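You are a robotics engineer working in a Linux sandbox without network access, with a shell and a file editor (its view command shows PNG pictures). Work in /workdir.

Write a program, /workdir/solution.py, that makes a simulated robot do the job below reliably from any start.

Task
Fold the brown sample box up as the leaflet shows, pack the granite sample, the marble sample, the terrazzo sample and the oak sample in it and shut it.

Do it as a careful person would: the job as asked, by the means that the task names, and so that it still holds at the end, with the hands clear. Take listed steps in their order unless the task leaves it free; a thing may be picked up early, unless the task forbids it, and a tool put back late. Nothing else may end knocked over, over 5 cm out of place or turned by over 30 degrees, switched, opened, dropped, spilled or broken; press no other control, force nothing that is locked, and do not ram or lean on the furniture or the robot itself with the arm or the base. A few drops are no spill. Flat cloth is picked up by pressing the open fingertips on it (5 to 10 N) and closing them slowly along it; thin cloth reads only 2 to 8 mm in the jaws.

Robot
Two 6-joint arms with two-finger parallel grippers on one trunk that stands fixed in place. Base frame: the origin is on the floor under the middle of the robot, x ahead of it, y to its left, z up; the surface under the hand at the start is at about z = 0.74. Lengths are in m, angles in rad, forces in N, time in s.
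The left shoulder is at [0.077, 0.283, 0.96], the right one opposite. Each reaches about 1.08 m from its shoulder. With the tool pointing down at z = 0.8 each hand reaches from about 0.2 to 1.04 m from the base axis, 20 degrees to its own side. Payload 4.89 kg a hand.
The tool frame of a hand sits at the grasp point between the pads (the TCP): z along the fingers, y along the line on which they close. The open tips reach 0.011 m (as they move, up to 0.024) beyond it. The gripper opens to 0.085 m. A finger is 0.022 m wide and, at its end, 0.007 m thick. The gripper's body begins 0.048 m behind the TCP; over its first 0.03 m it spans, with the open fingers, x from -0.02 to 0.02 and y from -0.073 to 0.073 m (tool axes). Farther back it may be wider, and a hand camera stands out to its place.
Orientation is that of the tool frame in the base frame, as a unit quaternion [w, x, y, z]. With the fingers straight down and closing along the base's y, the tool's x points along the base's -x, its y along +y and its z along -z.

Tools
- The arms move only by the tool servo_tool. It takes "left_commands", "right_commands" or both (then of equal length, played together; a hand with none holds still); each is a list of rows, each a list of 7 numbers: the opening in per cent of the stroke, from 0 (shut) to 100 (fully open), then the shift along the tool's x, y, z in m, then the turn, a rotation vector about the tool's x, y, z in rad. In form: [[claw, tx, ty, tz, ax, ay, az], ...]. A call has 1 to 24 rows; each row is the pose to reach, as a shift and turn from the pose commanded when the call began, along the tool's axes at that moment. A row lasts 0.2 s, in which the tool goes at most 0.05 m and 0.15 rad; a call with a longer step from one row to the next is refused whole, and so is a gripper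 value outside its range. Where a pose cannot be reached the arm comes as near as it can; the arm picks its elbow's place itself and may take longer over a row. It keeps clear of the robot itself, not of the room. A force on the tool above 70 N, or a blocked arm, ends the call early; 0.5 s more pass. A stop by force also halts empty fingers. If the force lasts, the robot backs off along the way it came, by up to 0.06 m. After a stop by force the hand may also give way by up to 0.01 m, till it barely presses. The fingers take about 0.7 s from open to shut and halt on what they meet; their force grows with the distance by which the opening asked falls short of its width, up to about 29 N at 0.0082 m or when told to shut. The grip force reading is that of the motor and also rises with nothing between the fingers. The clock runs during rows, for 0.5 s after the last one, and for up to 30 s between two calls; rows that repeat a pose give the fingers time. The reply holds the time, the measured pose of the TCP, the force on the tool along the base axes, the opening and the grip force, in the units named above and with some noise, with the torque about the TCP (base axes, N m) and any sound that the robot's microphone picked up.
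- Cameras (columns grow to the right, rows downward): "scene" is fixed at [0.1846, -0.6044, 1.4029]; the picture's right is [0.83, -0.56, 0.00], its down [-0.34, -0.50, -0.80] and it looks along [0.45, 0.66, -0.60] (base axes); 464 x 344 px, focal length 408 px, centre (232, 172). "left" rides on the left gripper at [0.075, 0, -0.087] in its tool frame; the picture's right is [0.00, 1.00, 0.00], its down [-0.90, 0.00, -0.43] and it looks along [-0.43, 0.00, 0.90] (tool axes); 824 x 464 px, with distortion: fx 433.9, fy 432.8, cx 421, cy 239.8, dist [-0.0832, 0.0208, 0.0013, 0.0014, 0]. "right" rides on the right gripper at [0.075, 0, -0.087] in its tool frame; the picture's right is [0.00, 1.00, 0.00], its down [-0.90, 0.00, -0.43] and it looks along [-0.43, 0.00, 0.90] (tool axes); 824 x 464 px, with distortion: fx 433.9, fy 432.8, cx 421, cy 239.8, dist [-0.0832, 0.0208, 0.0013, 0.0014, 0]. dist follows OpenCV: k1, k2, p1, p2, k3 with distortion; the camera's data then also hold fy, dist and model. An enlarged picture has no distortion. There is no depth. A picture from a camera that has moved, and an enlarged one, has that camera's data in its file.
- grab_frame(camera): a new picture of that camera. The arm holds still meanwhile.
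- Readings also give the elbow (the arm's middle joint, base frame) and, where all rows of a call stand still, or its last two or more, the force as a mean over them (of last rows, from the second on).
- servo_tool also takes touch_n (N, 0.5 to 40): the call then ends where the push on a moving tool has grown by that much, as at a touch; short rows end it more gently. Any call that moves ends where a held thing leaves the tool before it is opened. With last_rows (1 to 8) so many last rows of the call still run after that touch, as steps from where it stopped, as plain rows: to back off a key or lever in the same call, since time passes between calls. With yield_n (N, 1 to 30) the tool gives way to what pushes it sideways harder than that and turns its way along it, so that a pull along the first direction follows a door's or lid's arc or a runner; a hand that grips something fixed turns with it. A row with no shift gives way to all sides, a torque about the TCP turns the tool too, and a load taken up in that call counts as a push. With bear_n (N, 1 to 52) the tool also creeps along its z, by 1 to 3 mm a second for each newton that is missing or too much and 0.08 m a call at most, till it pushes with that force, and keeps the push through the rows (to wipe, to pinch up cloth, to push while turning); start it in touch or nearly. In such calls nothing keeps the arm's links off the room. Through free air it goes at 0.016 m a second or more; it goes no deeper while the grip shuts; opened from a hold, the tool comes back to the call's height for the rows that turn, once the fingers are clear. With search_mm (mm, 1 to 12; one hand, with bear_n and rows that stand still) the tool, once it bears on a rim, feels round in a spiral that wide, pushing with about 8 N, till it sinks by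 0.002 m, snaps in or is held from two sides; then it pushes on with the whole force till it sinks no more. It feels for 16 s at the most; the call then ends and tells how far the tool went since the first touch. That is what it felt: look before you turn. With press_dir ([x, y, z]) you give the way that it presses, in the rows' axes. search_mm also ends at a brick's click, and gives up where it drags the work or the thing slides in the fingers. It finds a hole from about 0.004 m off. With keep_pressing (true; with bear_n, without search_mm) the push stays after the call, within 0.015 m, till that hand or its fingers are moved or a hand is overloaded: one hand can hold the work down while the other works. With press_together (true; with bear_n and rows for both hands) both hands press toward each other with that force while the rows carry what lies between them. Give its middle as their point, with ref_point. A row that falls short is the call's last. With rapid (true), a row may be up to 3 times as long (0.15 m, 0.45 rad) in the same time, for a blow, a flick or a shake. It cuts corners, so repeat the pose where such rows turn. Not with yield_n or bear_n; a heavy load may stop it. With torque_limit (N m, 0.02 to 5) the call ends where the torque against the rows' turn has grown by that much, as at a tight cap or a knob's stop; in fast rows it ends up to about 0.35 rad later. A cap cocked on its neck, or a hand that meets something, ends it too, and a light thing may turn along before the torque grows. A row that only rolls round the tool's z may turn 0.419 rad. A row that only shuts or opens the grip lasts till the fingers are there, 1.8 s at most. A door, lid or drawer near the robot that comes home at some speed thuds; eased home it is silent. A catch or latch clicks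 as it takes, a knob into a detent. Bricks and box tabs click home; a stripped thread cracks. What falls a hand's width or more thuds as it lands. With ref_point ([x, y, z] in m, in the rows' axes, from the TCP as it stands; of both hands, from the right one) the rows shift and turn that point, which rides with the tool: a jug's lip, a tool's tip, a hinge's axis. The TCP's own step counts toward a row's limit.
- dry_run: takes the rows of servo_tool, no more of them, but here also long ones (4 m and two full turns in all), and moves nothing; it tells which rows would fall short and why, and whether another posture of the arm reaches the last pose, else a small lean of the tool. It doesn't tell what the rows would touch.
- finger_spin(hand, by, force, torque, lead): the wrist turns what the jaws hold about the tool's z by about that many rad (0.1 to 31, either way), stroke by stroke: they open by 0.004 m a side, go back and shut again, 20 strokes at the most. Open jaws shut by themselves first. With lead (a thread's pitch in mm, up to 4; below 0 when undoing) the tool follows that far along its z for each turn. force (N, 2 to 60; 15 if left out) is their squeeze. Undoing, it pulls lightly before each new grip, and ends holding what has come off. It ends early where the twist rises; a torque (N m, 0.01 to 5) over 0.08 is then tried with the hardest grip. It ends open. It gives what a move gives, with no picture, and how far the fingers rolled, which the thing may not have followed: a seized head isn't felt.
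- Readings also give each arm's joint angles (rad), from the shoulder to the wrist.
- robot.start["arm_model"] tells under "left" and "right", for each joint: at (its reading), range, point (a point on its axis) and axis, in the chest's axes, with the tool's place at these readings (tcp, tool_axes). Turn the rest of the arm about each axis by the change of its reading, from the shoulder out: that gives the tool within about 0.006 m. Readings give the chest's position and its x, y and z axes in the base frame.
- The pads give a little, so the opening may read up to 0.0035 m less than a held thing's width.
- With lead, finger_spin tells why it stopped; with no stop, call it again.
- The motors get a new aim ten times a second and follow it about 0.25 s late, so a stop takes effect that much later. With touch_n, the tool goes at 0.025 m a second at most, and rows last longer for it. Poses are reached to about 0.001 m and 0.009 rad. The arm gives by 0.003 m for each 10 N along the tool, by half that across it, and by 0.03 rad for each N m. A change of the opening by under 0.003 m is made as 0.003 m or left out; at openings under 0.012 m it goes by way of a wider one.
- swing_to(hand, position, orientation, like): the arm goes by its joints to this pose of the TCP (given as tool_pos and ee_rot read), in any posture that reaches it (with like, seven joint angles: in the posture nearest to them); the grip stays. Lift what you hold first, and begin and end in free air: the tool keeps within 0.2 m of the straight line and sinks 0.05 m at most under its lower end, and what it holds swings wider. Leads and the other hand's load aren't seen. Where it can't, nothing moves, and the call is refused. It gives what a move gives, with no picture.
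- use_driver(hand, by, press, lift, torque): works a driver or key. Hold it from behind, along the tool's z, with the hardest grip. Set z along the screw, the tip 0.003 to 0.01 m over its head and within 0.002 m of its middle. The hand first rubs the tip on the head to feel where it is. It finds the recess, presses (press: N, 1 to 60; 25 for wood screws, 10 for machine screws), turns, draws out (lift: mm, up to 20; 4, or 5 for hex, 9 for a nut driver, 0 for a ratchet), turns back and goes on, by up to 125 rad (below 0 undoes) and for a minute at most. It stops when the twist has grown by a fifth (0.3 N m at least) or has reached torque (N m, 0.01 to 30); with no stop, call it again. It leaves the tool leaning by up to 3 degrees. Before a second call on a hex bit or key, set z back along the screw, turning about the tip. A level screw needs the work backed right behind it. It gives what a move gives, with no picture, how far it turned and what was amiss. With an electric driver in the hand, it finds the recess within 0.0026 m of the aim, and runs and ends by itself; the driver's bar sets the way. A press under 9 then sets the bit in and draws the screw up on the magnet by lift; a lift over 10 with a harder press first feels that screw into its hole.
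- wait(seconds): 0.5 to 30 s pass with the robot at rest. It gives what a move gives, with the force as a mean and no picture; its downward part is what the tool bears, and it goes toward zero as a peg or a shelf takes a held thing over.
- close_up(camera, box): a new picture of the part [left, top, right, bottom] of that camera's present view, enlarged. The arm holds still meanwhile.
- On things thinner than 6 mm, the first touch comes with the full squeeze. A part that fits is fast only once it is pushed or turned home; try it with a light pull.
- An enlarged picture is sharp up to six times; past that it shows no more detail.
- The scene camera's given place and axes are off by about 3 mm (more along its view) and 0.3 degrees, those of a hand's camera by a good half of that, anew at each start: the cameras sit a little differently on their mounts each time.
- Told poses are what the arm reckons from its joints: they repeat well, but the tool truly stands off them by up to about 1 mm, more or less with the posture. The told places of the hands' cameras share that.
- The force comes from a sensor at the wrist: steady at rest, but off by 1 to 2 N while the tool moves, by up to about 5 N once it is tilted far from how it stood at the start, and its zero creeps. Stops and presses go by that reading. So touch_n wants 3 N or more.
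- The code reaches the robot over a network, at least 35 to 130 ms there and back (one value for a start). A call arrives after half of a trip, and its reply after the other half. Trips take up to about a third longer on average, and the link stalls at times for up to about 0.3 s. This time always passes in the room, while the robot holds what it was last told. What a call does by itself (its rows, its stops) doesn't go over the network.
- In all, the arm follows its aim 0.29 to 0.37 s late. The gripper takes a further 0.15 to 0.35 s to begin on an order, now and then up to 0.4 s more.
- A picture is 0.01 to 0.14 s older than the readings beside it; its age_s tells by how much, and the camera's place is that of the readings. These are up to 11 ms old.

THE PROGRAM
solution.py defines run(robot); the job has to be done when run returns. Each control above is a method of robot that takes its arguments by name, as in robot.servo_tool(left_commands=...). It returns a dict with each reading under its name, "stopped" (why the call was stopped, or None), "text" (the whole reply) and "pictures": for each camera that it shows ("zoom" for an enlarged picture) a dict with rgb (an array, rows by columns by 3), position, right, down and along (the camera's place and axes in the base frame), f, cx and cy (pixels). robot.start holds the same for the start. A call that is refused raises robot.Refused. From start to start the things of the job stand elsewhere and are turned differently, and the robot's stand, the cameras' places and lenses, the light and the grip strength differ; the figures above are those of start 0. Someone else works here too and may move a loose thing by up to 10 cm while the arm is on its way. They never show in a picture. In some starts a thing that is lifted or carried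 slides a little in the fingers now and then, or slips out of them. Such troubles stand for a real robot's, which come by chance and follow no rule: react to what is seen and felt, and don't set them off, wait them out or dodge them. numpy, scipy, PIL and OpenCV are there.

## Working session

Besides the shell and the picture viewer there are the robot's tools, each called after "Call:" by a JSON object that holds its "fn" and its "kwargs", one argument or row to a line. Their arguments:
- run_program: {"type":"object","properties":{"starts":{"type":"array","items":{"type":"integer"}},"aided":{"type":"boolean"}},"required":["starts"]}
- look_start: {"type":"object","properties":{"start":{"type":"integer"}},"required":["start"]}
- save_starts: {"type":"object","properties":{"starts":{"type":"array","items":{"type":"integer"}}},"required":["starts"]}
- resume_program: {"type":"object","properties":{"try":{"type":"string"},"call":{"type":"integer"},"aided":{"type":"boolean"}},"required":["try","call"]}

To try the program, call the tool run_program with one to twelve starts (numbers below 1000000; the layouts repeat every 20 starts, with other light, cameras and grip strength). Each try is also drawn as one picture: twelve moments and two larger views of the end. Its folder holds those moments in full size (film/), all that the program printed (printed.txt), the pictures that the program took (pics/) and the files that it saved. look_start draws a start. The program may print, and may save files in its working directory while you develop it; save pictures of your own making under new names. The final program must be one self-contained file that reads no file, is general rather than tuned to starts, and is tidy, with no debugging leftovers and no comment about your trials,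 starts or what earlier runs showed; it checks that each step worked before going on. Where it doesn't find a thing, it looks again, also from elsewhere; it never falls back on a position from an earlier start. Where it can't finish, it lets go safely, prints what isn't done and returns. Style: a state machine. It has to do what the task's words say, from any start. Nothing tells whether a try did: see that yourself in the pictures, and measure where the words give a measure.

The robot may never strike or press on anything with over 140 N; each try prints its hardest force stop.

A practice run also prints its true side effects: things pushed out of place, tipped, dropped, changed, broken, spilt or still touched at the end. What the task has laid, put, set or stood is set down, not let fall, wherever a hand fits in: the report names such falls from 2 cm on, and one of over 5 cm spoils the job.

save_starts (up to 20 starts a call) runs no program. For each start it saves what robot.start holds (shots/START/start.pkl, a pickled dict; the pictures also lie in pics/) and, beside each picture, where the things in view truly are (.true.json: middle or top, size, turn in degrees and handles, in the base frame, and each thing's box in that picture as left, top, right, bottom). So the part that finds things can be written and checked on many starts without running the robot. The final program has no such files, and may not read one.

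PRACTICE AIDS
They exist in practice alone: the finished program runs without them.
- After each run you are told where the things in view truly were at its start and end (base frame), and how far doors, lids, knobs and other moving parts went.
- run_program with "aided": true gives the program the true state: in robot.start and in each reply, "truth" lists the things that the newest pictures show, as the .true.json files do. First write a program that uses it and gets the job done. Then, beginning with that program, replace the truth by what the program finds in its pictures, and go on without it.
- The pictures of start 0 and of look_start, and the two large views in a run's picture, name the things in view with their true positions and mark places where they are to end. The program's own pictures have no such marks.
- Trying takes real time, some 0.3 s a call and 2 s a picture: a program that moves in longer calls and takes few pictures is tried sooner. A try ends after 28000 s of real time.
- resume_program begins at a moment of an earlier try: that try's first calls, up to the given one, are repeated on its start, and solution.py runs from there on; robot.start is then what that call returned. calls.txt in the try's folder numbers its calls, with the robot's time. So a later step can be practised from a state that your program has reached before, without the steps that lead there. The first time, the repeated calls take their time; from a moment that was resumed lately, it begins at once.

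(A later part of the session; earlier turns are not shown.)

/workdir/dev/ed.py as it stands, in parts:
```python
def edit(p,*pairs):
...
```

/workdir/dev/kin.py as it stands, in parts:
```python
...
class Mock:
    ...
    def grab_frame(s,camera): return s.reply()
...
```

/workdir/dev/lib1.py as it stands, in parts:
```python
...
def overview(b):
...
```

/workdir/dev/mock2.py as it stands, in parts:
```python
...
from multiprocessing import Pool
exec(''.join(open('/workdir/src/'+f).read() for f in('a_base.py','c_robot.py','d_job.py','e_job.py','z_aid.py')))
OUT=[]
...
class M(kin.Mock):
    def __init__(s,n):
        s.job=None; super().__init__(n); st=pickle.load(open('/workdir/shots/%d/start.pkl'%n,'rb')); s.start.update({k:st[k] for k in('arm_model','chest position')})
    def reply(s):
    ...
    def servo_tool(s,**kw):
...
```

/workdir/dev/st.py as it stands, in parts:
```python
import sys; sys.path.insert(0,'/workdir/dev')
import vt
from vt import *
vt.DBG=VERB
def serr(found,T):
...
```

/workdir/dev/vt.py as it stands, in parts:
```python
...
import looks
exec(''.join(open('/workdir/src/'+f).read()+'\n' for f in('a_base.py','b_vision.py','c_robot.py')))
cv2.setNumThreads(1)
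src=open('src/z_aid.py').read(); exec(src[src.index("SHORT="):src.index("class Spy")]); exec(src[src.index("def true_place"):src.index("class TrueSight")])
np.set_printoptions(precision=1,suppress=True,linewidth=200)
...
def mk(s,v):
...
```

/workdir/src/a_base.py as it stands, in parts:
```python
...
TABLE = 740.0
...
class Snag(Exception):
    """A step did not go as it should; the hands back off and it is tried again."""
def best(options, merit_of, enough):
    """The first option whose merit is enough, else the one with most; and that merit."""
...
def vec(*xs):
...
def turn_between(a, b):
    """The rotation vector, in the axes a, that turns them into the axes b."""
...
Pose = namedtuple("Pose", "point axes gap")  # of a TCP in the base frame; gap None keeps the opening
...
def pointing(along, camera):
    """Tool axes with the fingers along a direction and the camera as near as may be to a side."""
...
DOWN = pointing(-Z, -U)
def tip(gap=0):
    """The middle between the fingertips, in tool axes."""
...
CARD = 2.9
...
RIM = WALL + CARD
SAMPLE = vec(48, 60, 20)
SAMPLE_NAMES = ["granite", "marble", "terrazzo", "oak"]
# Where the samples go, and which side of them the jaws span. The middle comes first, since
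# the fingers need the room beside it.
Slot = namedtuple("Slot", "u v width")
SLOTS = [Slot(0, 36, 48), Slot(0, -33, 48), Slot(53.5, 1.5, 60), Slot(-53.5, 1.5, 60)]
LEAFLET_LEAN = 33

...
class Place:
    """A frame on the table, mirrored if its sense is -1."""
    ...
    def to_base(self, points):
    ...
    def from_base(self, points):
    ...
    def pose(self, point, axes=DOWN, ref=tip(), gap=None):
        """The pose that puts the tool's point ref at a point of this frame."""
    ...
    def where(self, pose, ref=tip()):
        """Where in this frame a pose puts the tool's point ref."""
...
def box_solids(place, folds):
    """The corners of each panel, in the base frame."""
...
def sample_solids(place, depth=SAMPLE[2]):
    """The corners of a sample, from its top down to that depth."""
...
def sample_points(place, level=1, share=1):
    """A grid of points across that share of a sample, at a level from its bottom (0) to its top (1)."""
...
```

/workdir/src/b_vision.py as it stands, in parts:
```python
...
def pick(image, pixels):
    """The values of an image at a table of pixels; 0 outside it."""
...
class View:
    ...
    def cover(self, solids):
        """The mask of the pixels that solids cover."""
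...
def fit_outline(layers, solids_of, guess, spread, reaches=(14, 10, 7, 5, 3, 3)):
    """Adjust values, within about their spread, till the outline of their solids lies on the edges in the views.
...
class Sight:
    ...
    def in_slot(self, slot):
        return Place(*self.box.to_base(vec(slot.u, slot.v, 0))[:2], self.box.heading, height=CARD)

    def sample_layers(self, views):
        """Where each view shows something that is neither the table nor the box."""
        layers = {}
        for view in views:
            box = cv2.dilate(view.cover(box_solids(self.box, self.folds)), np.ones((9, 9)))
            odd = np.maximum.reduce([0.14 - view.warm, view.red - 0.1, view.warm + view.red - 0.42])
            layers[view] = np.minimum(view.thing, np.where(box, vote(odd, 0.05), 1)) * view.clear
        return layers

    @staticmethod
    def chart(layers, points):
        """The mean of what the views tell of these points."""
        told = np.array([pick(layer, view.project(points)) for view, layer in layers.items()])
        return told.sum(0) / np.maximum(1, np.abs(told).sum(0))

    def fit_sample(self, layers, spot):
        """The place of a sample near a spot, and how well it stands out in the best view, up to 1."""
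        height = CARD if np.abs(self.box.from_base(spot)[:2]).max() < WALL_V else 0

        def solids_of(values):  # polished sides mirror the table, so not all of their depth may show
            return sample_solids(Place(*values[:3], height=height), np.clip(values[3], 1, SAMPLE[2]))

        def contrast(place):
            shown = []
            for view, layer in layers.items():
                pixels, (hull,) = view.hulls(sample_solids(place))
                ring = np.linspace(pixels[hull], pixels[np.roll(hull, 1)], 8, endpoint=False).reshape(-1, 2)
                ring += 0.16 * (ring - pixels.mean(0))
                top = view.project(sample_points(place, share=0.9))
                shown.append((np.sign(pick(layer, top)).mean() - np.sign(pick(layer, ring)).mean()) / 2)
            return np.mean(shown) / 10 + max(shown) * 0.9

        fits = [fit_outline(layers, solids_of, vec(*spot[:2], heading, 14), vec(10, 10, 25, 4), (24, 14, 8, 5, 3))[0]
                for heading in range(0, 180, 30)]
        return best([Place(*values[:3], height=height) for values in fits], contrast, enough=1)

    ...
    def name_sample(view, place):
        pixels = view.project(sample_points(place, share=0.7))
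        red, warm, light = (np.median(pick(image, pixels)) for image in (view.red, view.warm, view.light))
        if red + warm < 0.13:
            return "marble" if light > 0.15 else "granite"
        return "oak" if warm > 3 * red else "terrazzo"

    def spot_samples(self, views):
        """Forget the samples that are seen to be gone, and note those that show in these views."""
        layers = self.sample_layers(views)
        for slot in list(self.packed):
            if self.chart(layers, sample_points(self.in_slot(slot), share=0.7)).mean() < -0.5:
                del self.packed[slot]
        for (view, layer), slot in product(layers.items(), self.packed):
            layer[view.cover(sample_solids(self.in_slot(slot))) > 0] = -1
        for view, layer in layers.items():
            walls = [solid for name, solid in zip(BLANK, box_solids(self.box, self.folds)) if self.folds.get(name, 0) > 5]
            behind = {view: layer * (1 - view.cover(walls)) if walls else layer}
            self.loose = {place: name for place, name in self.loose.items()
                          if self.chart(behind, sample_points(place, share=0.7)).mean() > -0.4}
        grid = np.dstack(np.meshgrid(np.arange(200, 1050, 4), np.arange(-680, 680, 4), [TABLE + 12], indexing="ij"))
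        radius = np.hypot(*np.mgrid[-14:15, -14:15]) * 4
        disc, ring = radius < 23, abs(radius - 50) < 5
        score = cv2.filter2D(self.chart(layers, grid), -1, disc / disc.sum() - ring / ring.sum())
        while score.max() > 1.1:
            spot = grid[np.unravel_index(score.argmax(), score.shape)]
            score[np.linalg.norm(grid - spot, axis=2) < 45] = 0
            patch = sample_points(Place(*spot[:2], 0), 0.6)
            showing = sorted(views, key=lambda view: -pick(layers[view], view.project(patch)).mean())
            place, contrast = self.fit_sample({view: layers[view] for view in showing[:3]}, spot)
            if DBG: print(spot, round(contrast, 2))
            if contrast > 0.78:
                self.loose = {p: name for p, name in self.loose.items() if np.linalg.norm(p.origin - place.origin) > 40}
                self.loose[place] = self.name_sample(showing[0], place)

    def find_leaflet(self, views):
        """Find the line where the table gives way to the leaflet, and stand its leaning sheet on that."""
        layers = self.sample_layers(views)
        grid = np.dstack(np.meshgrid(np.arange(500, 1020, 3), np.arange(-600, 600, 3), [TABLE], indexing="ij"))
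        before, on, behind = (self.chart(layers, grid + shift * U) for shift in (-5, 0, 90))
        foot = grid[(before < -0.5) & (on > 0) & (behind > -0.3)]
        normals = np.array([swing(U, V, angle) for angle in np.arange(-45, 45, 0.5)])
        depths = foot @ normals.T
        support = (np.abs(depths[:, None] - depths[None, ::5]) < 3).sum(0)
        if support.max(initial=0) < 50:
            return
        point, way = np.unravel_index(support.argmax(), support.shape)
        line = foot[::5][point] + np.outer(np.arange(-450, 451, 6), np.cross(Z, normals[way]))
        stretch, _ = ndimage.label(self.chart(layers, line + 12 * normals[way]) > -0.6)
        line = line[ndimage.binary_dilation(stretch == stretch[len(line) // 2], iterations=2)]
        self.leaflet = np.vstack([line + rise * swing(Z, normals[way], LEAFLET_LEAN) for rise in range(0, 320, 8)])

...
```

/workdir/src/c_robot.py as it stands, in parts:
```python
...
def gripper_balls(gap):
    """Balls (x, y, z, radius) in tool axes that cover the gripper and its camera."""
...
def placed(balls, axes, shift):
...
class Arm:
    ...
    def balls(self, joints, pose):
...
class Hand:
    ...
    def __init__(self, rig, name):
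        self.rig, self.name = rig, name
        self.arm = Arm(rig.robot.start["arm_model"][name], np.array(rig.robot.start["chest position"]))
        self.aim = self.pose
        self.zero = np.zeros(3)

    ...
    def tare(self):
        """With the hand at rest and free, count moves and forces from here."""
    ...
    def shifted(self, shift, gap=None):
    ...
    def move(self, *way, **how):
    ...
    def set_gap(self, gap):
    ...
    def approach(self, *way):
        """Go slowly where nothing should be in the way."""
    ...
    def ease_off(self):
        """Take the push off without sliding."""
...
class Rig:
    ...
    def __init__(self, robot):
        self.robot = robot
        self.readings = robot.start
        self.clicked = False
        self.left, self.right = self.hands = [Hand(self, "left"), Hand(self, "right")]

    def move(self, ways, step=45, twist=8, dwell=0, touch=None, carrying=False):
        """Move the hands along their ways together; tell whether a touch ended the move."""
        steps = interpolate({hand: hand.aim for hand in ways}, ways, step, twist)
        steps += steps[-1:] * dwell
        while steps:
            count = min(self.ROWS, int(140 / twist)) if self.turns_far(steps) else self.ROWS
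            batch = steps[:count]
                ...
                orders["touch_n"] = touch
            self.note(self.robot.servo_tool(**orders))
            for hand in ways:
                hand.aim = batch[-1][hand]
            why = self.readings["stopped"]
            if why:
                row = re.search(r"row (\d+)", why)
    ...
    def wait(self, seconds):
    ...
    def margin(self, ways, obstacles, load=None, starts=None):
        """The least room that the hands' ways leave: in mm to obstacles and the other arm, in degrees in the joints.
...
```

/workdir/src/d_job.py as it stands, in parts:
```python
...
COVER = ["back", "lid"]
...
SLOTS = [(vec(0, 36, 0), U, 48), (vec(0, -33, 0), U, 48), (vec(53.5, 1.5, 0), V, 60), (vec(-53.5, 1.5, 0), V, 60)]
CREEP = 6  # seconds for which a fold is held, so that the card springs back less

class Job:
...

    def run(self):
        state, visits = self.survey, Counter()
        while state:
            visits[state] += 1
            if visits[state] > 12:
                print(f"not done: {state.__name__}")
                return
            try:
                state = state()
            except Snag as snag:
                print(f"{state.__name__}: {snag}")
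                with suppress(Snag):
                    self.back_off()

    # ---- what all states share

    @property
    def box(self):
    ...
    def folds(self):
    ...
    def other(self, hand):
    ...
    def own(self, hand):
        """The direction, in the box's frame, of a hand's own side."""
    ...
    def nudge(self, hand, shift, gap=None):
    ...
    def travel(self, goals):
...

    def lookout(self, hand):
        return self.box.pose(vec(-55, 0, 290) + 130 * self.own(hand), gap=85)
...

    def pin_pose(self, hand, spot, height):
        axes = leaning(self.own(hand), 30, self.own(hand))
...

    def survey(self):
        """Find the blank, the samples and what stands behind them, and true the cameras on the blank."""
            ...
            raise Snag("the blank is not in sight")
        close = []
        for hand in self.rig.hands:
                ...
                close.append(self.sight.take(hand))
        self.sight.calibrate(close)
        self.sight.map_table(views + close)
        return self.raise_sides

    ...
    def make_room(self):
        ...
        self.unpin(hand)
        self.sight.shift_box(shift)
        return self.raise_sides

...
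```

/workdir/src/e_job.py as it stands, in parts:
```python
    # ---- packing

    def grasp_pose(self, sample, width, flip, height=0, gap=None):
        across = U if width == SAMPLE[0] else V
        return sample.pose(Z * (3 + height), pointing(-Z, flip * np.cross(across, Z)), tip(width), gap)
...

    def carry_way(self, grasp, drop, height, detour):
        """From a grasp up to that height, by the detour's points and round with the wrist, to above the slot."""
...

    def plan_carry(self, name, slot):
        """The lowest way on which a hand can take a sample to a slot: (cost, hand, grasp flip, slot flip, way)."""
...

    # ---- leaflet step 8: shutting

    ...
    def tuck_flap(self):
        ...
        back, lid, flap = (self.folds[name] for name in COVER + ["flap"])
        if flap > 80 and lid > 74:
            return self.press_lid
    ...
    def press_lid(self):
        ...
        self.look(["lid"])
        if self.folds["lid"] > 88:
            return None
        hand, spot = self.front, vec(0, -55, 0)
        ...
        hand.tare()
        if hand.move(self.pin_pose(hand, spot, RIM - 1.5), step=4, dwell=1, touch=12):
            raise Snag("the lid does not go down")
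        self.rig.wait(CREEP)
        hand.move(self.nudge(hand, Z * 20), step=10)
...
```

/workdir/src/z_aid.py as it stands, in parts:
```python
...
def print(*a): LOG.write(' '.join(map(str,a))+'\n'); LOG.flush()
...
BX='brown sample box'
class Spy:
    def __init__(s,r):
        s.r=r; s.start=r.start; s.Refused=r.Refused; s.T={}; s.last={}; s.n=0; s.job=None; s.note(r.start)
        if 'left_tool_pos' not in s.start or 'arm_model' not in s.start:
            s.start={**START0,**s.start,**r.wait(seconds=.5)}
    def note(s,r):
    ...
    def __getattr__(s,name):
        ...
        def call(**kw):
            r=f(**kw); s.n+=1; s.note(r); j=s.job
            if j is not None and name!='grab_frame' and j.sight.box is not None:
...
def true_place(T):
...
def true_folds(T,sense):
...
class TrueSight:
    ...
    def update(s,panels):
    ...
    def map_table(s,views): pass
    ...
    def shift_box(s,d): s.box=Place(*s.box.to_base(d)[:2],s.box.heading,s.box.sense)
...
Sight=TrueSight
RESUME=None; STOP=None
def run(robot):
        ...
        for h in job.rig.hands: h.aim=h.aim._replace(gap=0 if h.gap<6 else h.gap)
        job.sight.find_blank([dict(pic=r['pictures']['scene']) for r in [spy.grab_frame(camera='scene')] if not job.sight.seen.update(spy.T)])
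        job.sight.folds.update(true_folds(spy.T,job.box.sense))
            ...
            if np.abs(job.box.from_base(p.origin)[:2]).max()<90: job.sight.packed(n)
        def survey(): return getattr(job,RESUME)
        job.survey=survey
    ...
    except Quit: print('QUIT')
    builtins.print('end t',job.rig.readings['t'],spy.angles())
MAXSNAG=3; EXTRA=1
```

```bash
cd /workdir; export OMP_NUM_THREADS=1 OPENBLAS_NUM_THREADS=1; python3 - <<'E'
import sys; sys.path.insert(0,'dev')
from ed import edit
edit('a_base.py',
(("# Where the samples go","LEAFLET_LEAN"),'''# Where the samples go, and which side of them the jaws span. The middle comes first, since
# the fingers need the room beside it; the upper layer is a reserve.
Slot = namedtuple("Slot", "u v width layer heading", defaults=(0, 0))
SLOTS = [Slot(0, 36, 48), Slot(0, -33, 48), Slot(53.5, 1.5, 60), Slot(-53.5, 1.5, 60), Slot(0, 36, 48, 1), Slot(0, -33, 48, 1)]
'''))
edit('b_vision.py',
("""        return Place(*self.box.to_base(vec(slot.u, slot.v, 0))[:2], self.box.heading, height=CARD)
""","""        x, y, _ = self.box.to_base(vec(slot.u, slot.v, 0))
        return Place(x, y, self.box.heading + slot.heading, height=CARD + slot.layer * SAMPLE[2])
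"""),
(("        fits = [fit_outline(layers, solids_of, vec(*spot[:2]","    @staticmethod\n    def name_sample"),'''        def fitted(x, y, heading):
            values, _ = fit_outline(layers, solids_of, vec(x, y, heading, 14), vec(10, 10, 25, 4), (24, 14, 8, 5, 3))
            return Place(*values[:3], height=height)

        rough, _ = best([fitted(*spot[:2], heading) for heading in range(0, 180, 30)], contrast, enough=1)
        place = fitted(rough.x, rough.y, rough.heading)
        return place, contrast(place)

'''),
("""        red, warm, light = (np.median(pick(image, pixels)) for image in (view.red, view.warm, view.light))
        if red + warm < 0.13:
            return "marble" if light > 0.15 else "granite"
""","""        red, warm = np.median(pick(view.red, pixels)), np.median(pick(view.warm, pixels))
        if red + warm < 0.13:
            return "granite" if pick(view.light, pixels).std() > 0.11 else "marble"
"""),
(("        for slot in list(self.packed):","        grid = np.dstack(np.meshgrid(np.arange(200"),'''        raised = [solid for solid in box_solids(self.box, self.folds) if solid[:, 2].max() > TABLE + 15]
        unhidden = {view: layer * (1 - view.cover(raised)) if raised else layer for view, layer in layers.items()}

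        def gone(place):
            return self.chart(unhidden, sample_points(place, share=0.7)).mean() < -0.5

        self.loose = {place: name for place, name in self.loose.items() if not gone(place)}
        self.packed = {slot: name for slot, name in self.packed.items() if not gone(self.in_slot(slot))}
        for (view, layer), slot in product(layers.items(), self.packed):
            layer[view.cover(sample_solids(self.in_slot(slot))) > 0] = -1
'''),
("            if DBG: print(spot, round(contrast, 2))\n",""))
edit('c_robot.py',
("""            self.note(self.robot.servo_tool(**orders))
""","""            try:
                self.note(self.robot.servo_tool(**orders))
            except self.robot.Refused as refusal:
                raise Snag(refusal) from refusal
"""),
("        self.readings = robot.start\n","        self.readings = robot.start\n"))
edit('d_job.py',
(("# Where the samples go","CREEP ="),'''# Places of the left hand from which it looks over the table; the right hand mirrors them.
STATIONS = [(420, 240, 1090), (640, 240, 1060), (480, 430, 1060), (740, 370, 1080), (540, 130, 1070)]
'''),
(("    def run(self):","    # ---- what all states share"),'''    def run(self):
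        state, visits = self.survey, Counter()
        while state and visits[state] < 12:
            visits[state] += 1
            try:
                state = state()
            except Snag as snag:
                print(f"{state.__name__}: {snag}")
                self.back_off()
        if state:
            self.back_off()
            print(f"not done: {state.__name__.replace('_', ' ')}, and the steps after it")
        if len(self.sight.packed) < len(SAMPLE_NAMES):
            print("not packed:", ", ".join(name for name in SAMPLE_NAMES if name not in self.sight.packed.values()))

'''),
(("    def lookout(self","    def pin_pose"),'''    def lookout(self, hand, u=-55, z=290):
        return self.box.pose(vec(u, 0, z) + 130 * self.own(hand), gap=85)

    def look(self, panels=(), hands=None):
        """Measure the box's place and these folds with the cameras of the free hands; both also note the samples."""
        hands = hands or self.rig.hands
        for spot in ((), (-20, 340), (-90, 340)):
            self.travel({hand: self.lookout(hand, *spot) for hand in hands})
            views = [self.sight.take(hand) for hand in hands]
            if self.sight.follow(views, panels):
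                if len(views) > 1:
                    self.sight.spot_samples(views)
                return
        raise Snag("the box does not look as it should")

    def back_off(self):
        """Let go of everything and draw both hands back along their fingers."""
        for hand in self.rig.hands:
            with suppress(Snag):
                hand.ease_off()
                if hand.gap > 2:
                    hand.set_gap(min(85, hand.gap + 35))
            if hand.aim.point[2] < TABLE + 240:
                with suppress(Snag):
                    hand.move(hand.shifted(-60 * hand.aim.axes[:, 2]), step=12)

'''),
(("    def survey(self):","        close = []"),'''    def overview(self, x, y, z):
        self.rig.move({hand: [Pose(vec(x, side * y, z), DOWN, 85)] for hand, side in zip(self.rig.hands, (1, -1))})
        return [self.sight.take(hand) for hand in self.rig.hands]

    def find_samples(self):
        for station in STATIONS:
            if len(self.sight.loose) + len(self.sight.packed) < len(SAMPLE_NAMES):
                self.sight.spot_samples(self.overview(*station))

    def survey(self):
        """Find the blank, true the cameras on it, and find the samples and the leaflet."""
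        views = self.overview(*STATIONS[0])
        for station in STATIONS[1:]:
            views = views[-2:] + self.overview(*station)
            if self.sight.find_blank(views):
                break
        else:
            raise Snag("the blank is not in sight")
'''),
("""        self.sight.calibrate(close)
        self.sight.map_table(views + close)
""","""        if not self.sight.calibrate(close):
            raise Snag("the pictures of the blank do not agree")
        self.sight.find_leaflet(views + close)
        self.sight.spot_samples(views + close)
        self.rig.move({hand: [self.lookout(hand)] for hand in self.rig.hands})
        self.find_samples()
"""),
("        self.sight.shift_box(shift)\n",""))
edit('e_job.py',
(("    def grasp_pose","    def carry_way"),'''    def grasp_pose(self, place, width, flip, height=0, gap=None):
        """The jaws span that side of a sample at a place, with the camera to the one or the other end."""
        across = U if width == SAMPLE[0] else V
        return place.pose(Z * (3 + height), pointing(-Z, flip * np.cross(across, Z)), tip(width), gap)

'''),
(("    def plan_carry","    # ---- leaflet step 8"),'''    def plan_carry(self, sample, slot):
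        """The lowest way on which a hand can take a sample to a slot, or None."""
        goal, width = self.sight.in_slot(slot), slot.width
        obstacles = self.sight.obstacles(but=sample, with_box=True)
        if obstacles.query(sample_points(goal))[0].min() < 3.5:
            return None
        corners = np.array(list(product((-15, 0, 15), (-1, 0, 1), (tip(width)[2] - 7,), (13,))), float)
        load = corners * vec(1.2, width / 2 - 12, 1, 1)
        place = self.box.from_base(sample.origin)
        detours = [[]] + [[vec(u, place[1], 0), vec(u, 40, 0)] for u in (175, 205, -190) if place[1] > 60]
        for hand in sorted(self.rig.hands, key=lambda h: -self.own(h) @ place):
            park = {self.other(hand): [self.parking(self.other(hand))]}

            def room(way, load=None):
                return self.rig.margin({hand: way}, obstacles, load, {hand: way[:1], **park})

            takes = [f for f in (1, -1) if room([self.grasp_pose(sample, width, f, h, width + 18) for h in (90, 0)]) > 2]
            puts = [f for f in (1, -1) if room([self.grasp_pose(goal, width, f, h, width + 8) for h in (90, 8)]) > 0]
            for height, detour, take, put in product((80, 110, 150, 200, 250), detours, takes, puts):
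                grasp, drop = self.grasp_pose(sample, width, take, gap=width), self.grasp_pose(goal, width, put, 65)
                twist = np.linalg.norm(turn_between(grasp.axes, drop.axes))
                if twist < 150 and room(self.carry_way(grasp, drop, height, detour) + [drop], load) > 6:
                    return Carry(hand, take, put, height, detour)
        return None

    def parking(self, hand):
        return self.box.pose(vec(-60, 0, 290) + 300 * self.own(hand), gap=0)

    def pack(self):
        self.look(COVER)
        self.find_samples()
        loose, packed = self.sight.loose, self.sight.packed
        if not loose or len(packed) == len(SAMPLE_NAMES):
            return self.tuck_wings
        vacant = [slot for slot in SLOTS if slot not in packed and (slot.layer == 0 or slot._replace(layer=0) in packed)]
        strays = [sample for sample in loose if sample.origin[2] > TABLE]  # they have fallen into the box
        for slot, sample in product(vacant, strays or sorted(loose, key=lambda s: SAMPLE_NAMES.index(loose[s]))):
            plan = self.plan_carry(sample, slot)
            if plan:
                self.carry(sample, slot, plan)
                return self.pack
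        if not strays:
            raise Snag("no sample can be taken to the box")
        u, v, _ = self.box.from_base(strays[0].origin)
        packed[Slot(u, v, 0, 0, strays[0].heading - self.box.heading)] = loose.pop(strays[0])
        return self.pack

    def take_sample(self, hand, sample, width, flip):
        """Look at a sample from close by and grip it."""
        self.travel({hand: self.grasp_pose(sample, width, flip, 90, 85), self.other(hand): self.parking(self.other(hand))})
        self.sight.spot_samples([self.sight.take(hand)])
        seen, nearness = best(list(self.sight.loose) or [self.box], lambda p: -np.linalg.norm(p.origin - sample.origin), 0)
        twist = (seen.heading - sample.heading + 90) % 180 - 90
        if seen not in self.sight.loose or nearness < -12 or abs(twist) > 15:
            raise Snag("the sample is not where it was")
        place = Place(seen.x, seen.y, sample.heading + twist, height=seen.origin[2] - TABLE)
        hand.move(self.grasp_pose(place, width, flip, 30, width + 18))
        hand.approach(self.grasp_pose(place, width, flip))
        hand.set_gap(0)
        if abs(hand.gap - width) > 4:
            raise Snag("the sample is not between the fingers")
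        return self.sight.loose.pop(seen)

    def set_down(self, hand, goal):
        """Lower the sample till it rests, which is early if it has slid in the fingers."""
        hand.tare()
        for newtons in (5, 8):
            hand.move(goal._replace(point=goal.point - Z * 5, gap=None), step=6, touch=newtons, carrying=True)
            if hand.pose.point[2] < goal.point[2] + 14:
                return
        raise Snag("something is in the sample's way")

    def carry(self, sample, slot, plan):
        hand = plan.hand
        name = self.take_sample(hand, sample, slot.width, plan.take)
        grasp, drop = hand.aim, self.grasp_pose(self.sight.in_slot(slot), slot.width, plan.put)
        way = self.carry_way(grasp, drop, plan.height, plan.detour)
        try:
            hand.move(*way, drop._replace(point=drop.point + Z * 65), step=30, dwell=1, carrying=True)
            self.set_down(hand, drop)
        except Snag:
            self.rig.wait(1)
            if hand.gap > slot.width / 2:  # still held: back to where it lay
                passed = np.argmin([np.linalg.norm(pose.point[:2] - hand.aim.point[:2]) for pose in way])
                hand.move(hand.shifted(Z * (way[0].point[2] - hand.aim.point[2])), *way[passed::-1], step=30, carrying=True)
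                self.set_down(hand, grasp)
            raise
        hand.set_gap(hand.gap + 8)
        hand.move(self.nudge(hand, Z * 70), step=25)
        self.sight.packed[slot] = name

'''),
("if flap > 80 and lid > 74:","if flap > 85 and lid > 70:"),
("""        if self.folds["lid"] > 88:
            return None""","""        if self.folds["lid"] > 86:
            return None"""),
("""        if hand.move(self.pin_pose(hand, spot, RIM - 1.5), step=4, dwell=1, touch=12):
            raise Snag("the lid does not go down")
""","""        hand.move(self.pin_pose(hand, spot, RIM - 0.5), step=4, dwell=1, touch=12)
        if self.box.where(hand.pose)[2] > RIM + 18:  # the flap stands on the rim
            hand.move(self.nudge(hand, Z * 50), step=10)
            self.folds.update(lid=72, flap=76)
            return self.tuck_flap
"""))
edit('d_job.py',("CREEP = 6","Carry = namedtuple(\"Carry\", \"hand take put height detour\")\nCREEP = 6"))
s=open('src/z_aid.py').read()
i=s.index("class TrueSight"); j=s.index("RESUME=None")
s=s[:i]+'''RealSight=Sight
def sn(n): return n[0].replace('front ear','fe').replace('back ear','be')[:2]+'NF'[n[1]>0] if isinstance(n,tuple) else n[:2]
class Sight(RealSight):
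    k=0
    def take(s,hand):
        v=RealSight.take(s,hand); spy=s.rig.robot; o,=(h for h in s.rig.hands if h is not hand); pic=spy.reply['pictures'][hand.name]
        v.raw=dict(pic={**pic,'rgb':cv2.imencode('.png',pic['rgb'],[cv2.IMWRITE_PNG_COMPRESSION,1])[1].tobytes()},hand=hand.name,pose=tuple(hand.pose),truth=spy.T,arms=np.vstack([placed(gripper_balls(hand.gap),hand.pose.axes,hand.pose.point),o.arm.balls(o.joints,o.pose)]))
        return v
    def save(s,kind,views,**kw):
        s.k+=1; b=s.box and (s.box.x,s.box.y,s.box.heading,s.box.sense)
        pickle.dump(dict(kind=kind,views=[v.raw for v in views],box=b,folds=dict(s.folds),by=inspect.stack(0)[3].function,**kw),open('look%03d.pkl'%s.k,'wb'))
    def fit_box(s,*a,**k): q=RealSight.fit_box(s,*a,**k); s.q.append(q); return q
    def tell(s,kind,views,ok,panels=()):
        T={}; [T.update(v.raw['truth']) for v in views]; f={}; o='  see%03d %s%s q%s%s'%(s.k,kind,'' if ok else ' LOST',np.int32(s.q[-1]*100),' RELOC' if len(s.q)>2 and kind!='survey' else '')
        o+=' box(%.0f %.0f %.1f)'%(s.box.x,s.box.y,s.box.heading)
        if BX in T:
            b=true_place(T); f=true_folds(T,b.sense); e=np.r_[b.from_base(s.box.origin)[:2],s.box.heading-b.heading]; o+=' e%s'%e+(' BAD' if np.abs(e*(1,1,2)).max()>2.5 else '')
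        print(o,' '.join('%s=%.0f'%(sn(n),s.folds[n])+('(%+.0f)'%(s.folds[n]-f[n])+' BAD'*int(abs(s.folds[n]-f[n])>6) if n in f else '') for n in panels)); return ok
    def find_blank(s,views): s.q=[]; s.save('survey',views); return s.tell('survey',views,RealSight.find_blank(s,views))
    def calibrate(s,views): s.q=[]; s.save('calibrate',views); return s.tell('calibrate',views,RealSight.calibrate(s,views))
    def follow(s,views,panels): s.q=[]; s.save('follow',views,panels=list(panels)); return s.tell(inspect.stack(0)[2].function,views,RealSight.follow(s,views,panels),panels)
    def spot_samples(s,views):
        by=inspect.stack(0)[1].function
        if by in('find_samples','take_sample'): s.save('spot',views)
        old={(n,round(p.x/12),round(p.y/12)) for p,n in s.loose.items()}; was=dict(s.loose),len(s.packed); RealSight.spot_samples(s,views)
        if by!='look' or len(was[0])!=len(s.loose) or was[1]!=len(s.packed) or any(min(np.linalg.norm(p.origin-q.origin) for q in was[0])>8 for p in s.loose):
            T=s.rig.robot.last; o='  spot %s:'%by
            for p,n in s.loose.items():
                t=T.get(n+' sample'); o+=' %s(%.0f %.0f %.0f)'%(n[0],p.x,p.y,p.heading)+('e(%.0f %.0f %.0f)'%(p.x-t['centre'][0]*1000,p.y-t['centre'][1]*1000,(p.heading-t['yaw']+90)%180-90) if t else '')
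            print(o,'packed',''.join(n[0] for n in s.packed.values()))
'''+s[j:]
s=s.replace("r=f(**kw); s.n+=1;","r=f(**kw); s.reply=r; s.n+=1;")
i=s.index("        job.sight.find_blank([dict"); j=s.index("        def survey(): return")
s=s[:i]+'''        spy.grab_frame(camera='scene'); T=spy.T; S=job.sight; S.box=true_place(T); S.folds.update(true_folds(T,S.box.sense))
        for c,d in zip(S.cameras.values(),CAMS): c.offset,c.cast,c.gain=np.array(d[0]),np.float32(d[1]),d[2]
        S.leaflet=np.array(LEAFPTS)
        for n in SAMPLE_NAMES:
            t=T.get(n+' sample')
            if t:
                p=Place(t['centre'][0]*1000,t['centre'][1]*1000,t['yaw']); q=S.box.from_base(p.origin)[:2]
                if np.abs(q).max()<90: S.packed[min(SLOTS[:4],key=lambda k:np.hypot(*(q-k[:2])))]=n
                else: S.loose[p]=n
'''+s[j:]
s=s.replace("    builtins.print('end t'","    builtins.print('snags',cnt[0],'end t'")
open('src/z_aid.py','w').write(s)
E
cat > dev/build.py <<'E'
"""build.py dev|final [stop=STATE] [resume=STATE run=034_start6] [extra=file]"""
import sys,pickle,numpy as np
mode=sys.argv[1]; o=dict(a.split('=') for a in sys.argv[2:])
parts=['a_base','b_vision','c_robot','d_job','e_job']+['z_aid']*(mode=='dev')
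s='\n\n\n'.join(open('/workdir/src/%s.py'%p).read().strip('\n') for p in parts).replace('\n\n\n    # ---- packing','\n\n    # ---- packing')+'\n'
if 'stop' in o: s+='STOP=%r\n'%o['stop']
if 'resume' in o:
    sys.path.insert(0,'/workdir/dev'); import vt
    n=int(o['run'].split('start')[1]); st=pickle.load(open('/workdir/shots/%d/start.pkl'%(n if n<40 else n%20),'rb'))
    S=vt.Sight(vt.R); a,b=[[vt.mk(S,v) for v in vt.looks.load('runs/%s/look%03d.pkl'%(o['run'],k))['views']] for k in(1,2)]; S.find_blank(a); S.calibrate(b); S.find_leaflet(a+b)
    def pl(x): return {k:pl(v) for k,v in x.items()} if isinstance(x,dict) else np.array(x).tolist()
    s+='RESUME=%r; START0=%r\nCAMS=%r\nLEAFPTS=%r\n'%(o['resume'],pl({k:st[k] for k in('arm_model','chest position')}),[[pl(c.offset),pl(c.cast),c.gain] for c in S.cameras.values()],pl(np.int32(S.leaflet)))
if 'extra' in o: s+=open(o['extra']).read()
open('/workdir/solution.py','w').write(s); compile(s,'solution.py','exec')
E
sed -i "s/src.index(\"class TrueSight\")/src.index(\"RealSight=\")/" dev/vt.py; sed -i 's/^vt.DBG=VERB//' dev/st.py
python3 dev/build.py dev; (python3 dev/st.py $(cd runs; ls -d 034_*); timeout 550 python3 dev/vt.py $(cd runs; ls -d 034_*)) 2>&1 | tail -70 | cut -c1-170
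```

```text
034_start0  e[-0.3  0.2  0. ] g(-1 -3 -0) o(0 2 -0) t(0 -0 1) m(-0 0 0) 1.2s leaf [-8 -4] [  3 -29]
034_start10  e[-1.2 -0.6  0.1] o(-1 -0 0) t(-0 0 -2) m(-2 -2 0) g(-3 -4 1) 1.0s leaf [22 -9] [-1  0]
034_start12  e[-0.7  0.8  0.1] t(0 1 -1) o(-2 1 -0) g(336 -174 -34) g(0 -4 1) 1.1s leaf [15 11] [11 -9]
034_start15  e[-0.1 -0.5  0.1] g(-0 -2 0) g(130 -48 33) t(1 -1 1) o(1 1 -0) 1.8s leaf [-17  -3] [ 9 -6]
034_start2  e[-0.4  1.  -0.1] o(-1 1 -0) m(-1 -0 1) g(-2 -1 0) t(-1 2 -1) 1.2s leaf [10 -3] [ 17 -28]
034_start4  e[ 1.  -0.1  0.1] g(1 -1 3) o(0 0 0) m(0 -0 0) t(1 -1 -1) 2.5s leaf [  4 -23] [  1 -35]
034_start6  e[0.3 0.6 0. ] o(0 0 0) g(-1 -3 -1) m(-0 -0 0) t(1 0 -1) 2.5s leaf [-3 19] [  0 -12]
034_start8  e[0.1 0.5 0. ] g(1 -0 -2) m(0 -1 0) o(1 0 -0) t(1 -1 -1) 2.0s leaf [-2 35] [  2 -15]
4_start0 016 f2  e[0.6 0.3 0.1] q[95 96] fr=44-3 to=1+5 in=24+1 1.1s
034_start0 mean [0.1 0.1 0.2] sd [0.4 0.6 0.1] cams [array([ 0.2, -0.1,  2.6,  0.1,  0.1,  0.2]), array([ 0.8,  0.7,  4.3, -0. ,  0. , -0.1])]
4_start10 001 s4  e[-2.1 -1.5  0.6] q[29 28 38 15]  4.1s
4_start10 006 f1  e[-2.3 -0.1  0.1] q[85]  0.4s
4_start10 016 f2  e[-0.4 -0.6  0.4] q[96 94] fr=43-5 to=1+8 in=25+0 1.1s
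4_start10 030 f2  e[-0.6 -0.9  0.1] q[90 89] ba=39-1 li=23+1 fl=61-18 1.1s
034_start10 mean [-0.9 -0.5  0.2] sd [0.5 0.5 0.1] cams [array([-0.6,  0.8,  4.4, -0.2, -0.1,  0. ]), array([ 1. , -1.1, -0.4,  0.1,  0. , -0.1])]
4_start12 016 f2  e[ 0.4 -1.1  0.3] q[79 88] fr=44-7 to=1+8 in=24+4 1.0s
4_start12 017 f2  e[ 0.5 -1.   0.3] q[79 88] fr=44-7 to=1+5 in=24+7 1.0s
034_start12 mean [-0.1 -0.6  0.2] sd [0.5 0.8 0.1] cams [array([-0.5,  0.6,  0.9, -0.1, -0.1,  0.1]), array([ 0.8, -2.1,  3.1,  0.1,  0. , -0.1])]
4_start15 016 f2  e[ 0.3 -0.8  0.2] q[97 95] fr=44-2 to=1+6 in=25-2 1.0s
4_start15 017 f2  e[ 0.2 -0.9  0.2] q[96 96] fr=44-3 to=1+7 in=25-2 1.0s
034_start15 mean [ 0.  -0.7  0.2] sd [0.5 0.4 0.1] cams [array([-0.7, -1. , -0.6,  0.1, -0.1, -0. ]), array([ 0.4, -0.5, -0.7, -0. , -0.1, -0. ])]
4_start2 016 f2  e[-0.6  0.4  0.2] q[96 94] fr=44-6 to=1+1 in=24+10 1.1s
4_start2 017 f2  e[-0.7  0.2  0.2] q[96 96] fr=44-6 to=1+5 in=24+6 1.0s
4_start2 043 f2  e[-0.6  0.3  0. ] q[97 97] ba=88+1 li=80+1 fl=94+6 1.1s
034_start2 mean [-0.7  0.4  0. ] sd [0.3 0.6 0.1] cams [array([1. , 0.6, 4.8, 0. , 0. , 0.1]), array([ 0.4, -1. ,  1.8, -0. ,  0.1, -0.1])]
4_start4 016 f2  e[ 0.8 -0.1  0. ] q[96 96] fr=44-2 to=1+5 in=24-1 1.0s
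4_start4 019 f2  e[ 0.7 -0.7  0.3] q[93 89] fr=90+4 to=80-77 in=99-74 1.0s
034_start4 mean [ 0.4 -0.1 -0. ] sd [0.5 0.6 0.1] cams [array([ 0.2,  0.8,  5.6, -0.2,  0. , -0.1]), array([-1.1,  0.3,  3.9, -0. , -0.1,  0.1])]
4_start6 016 f2  e[ 0.6 -0.3 -0. ] q[92 90] fr=45-6 to=1+7 in=23+2 1.0s
4_start6 017 f2  e[ 0.5 -0.3 -0. ] q[91 90] fr=45-6 to=1+6 in=23+3 1.0s
4_start6 019 f2  e[-0.3 -1.8 -0.1] q[95 90] fr=52-1 to=38+25 in=71-41 1.0s
4_start6 021 f2  e[ 0.7  0.8 -0.1] q[91 90] fr=47-6 to=38+11 in=72-10 1.0s
4_start6 022 f1  e[ 0.2 -2.2 -0.3] q[86]  0.4s
4_start6 023 f2  e[ 0.6  0.7 -0.1] q[92 91] fr=50-3 to=38+13 in=72-10 1.0s
034_start6 mean [ 0.2 -0.4 -0.1] sd [0.5 0.9 0.1] cams [array([ 0.5, -1. ,  0.6, -0. , -0. , -0. ]), array([0.1, 0.7, 2.4, 0. , 0.1, 0. ])]
4_start8 001 s4  e[ 2.3 -1.  -0. ] q[95 95 92 94]  3.9s
4_start8 016 f2  e[ 0.1  0.8 -0.2] q[95 97] fr=43-3 to=1+6 in=25-2 1.0s
4_start8 019 f2  e[-0.2  0.3 -0.5] q[89 93] fr=90+4 to=81-79 in=98-72 1.0s
4_start8 021 f2  e[-0.5  1.1 -0.2] q[95 96] fr=89-0 to=85-5 in=94+4 1.0s
4_start8 023 f2  e[-0.2  0.5 -0.1] q[94 95] fr=89+0 to=89-6 in=90+4 1.0s
034_start8 mean [ 0.2  0.5 -0.1] sd [0.6 0.5 0.2] cams [array([-2.1, -0.4, -0.3, -0. , -0.2, -0.1]), array([-0.9, -0.6,  0.9,  0.1, -0.1, -0. ])]
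```

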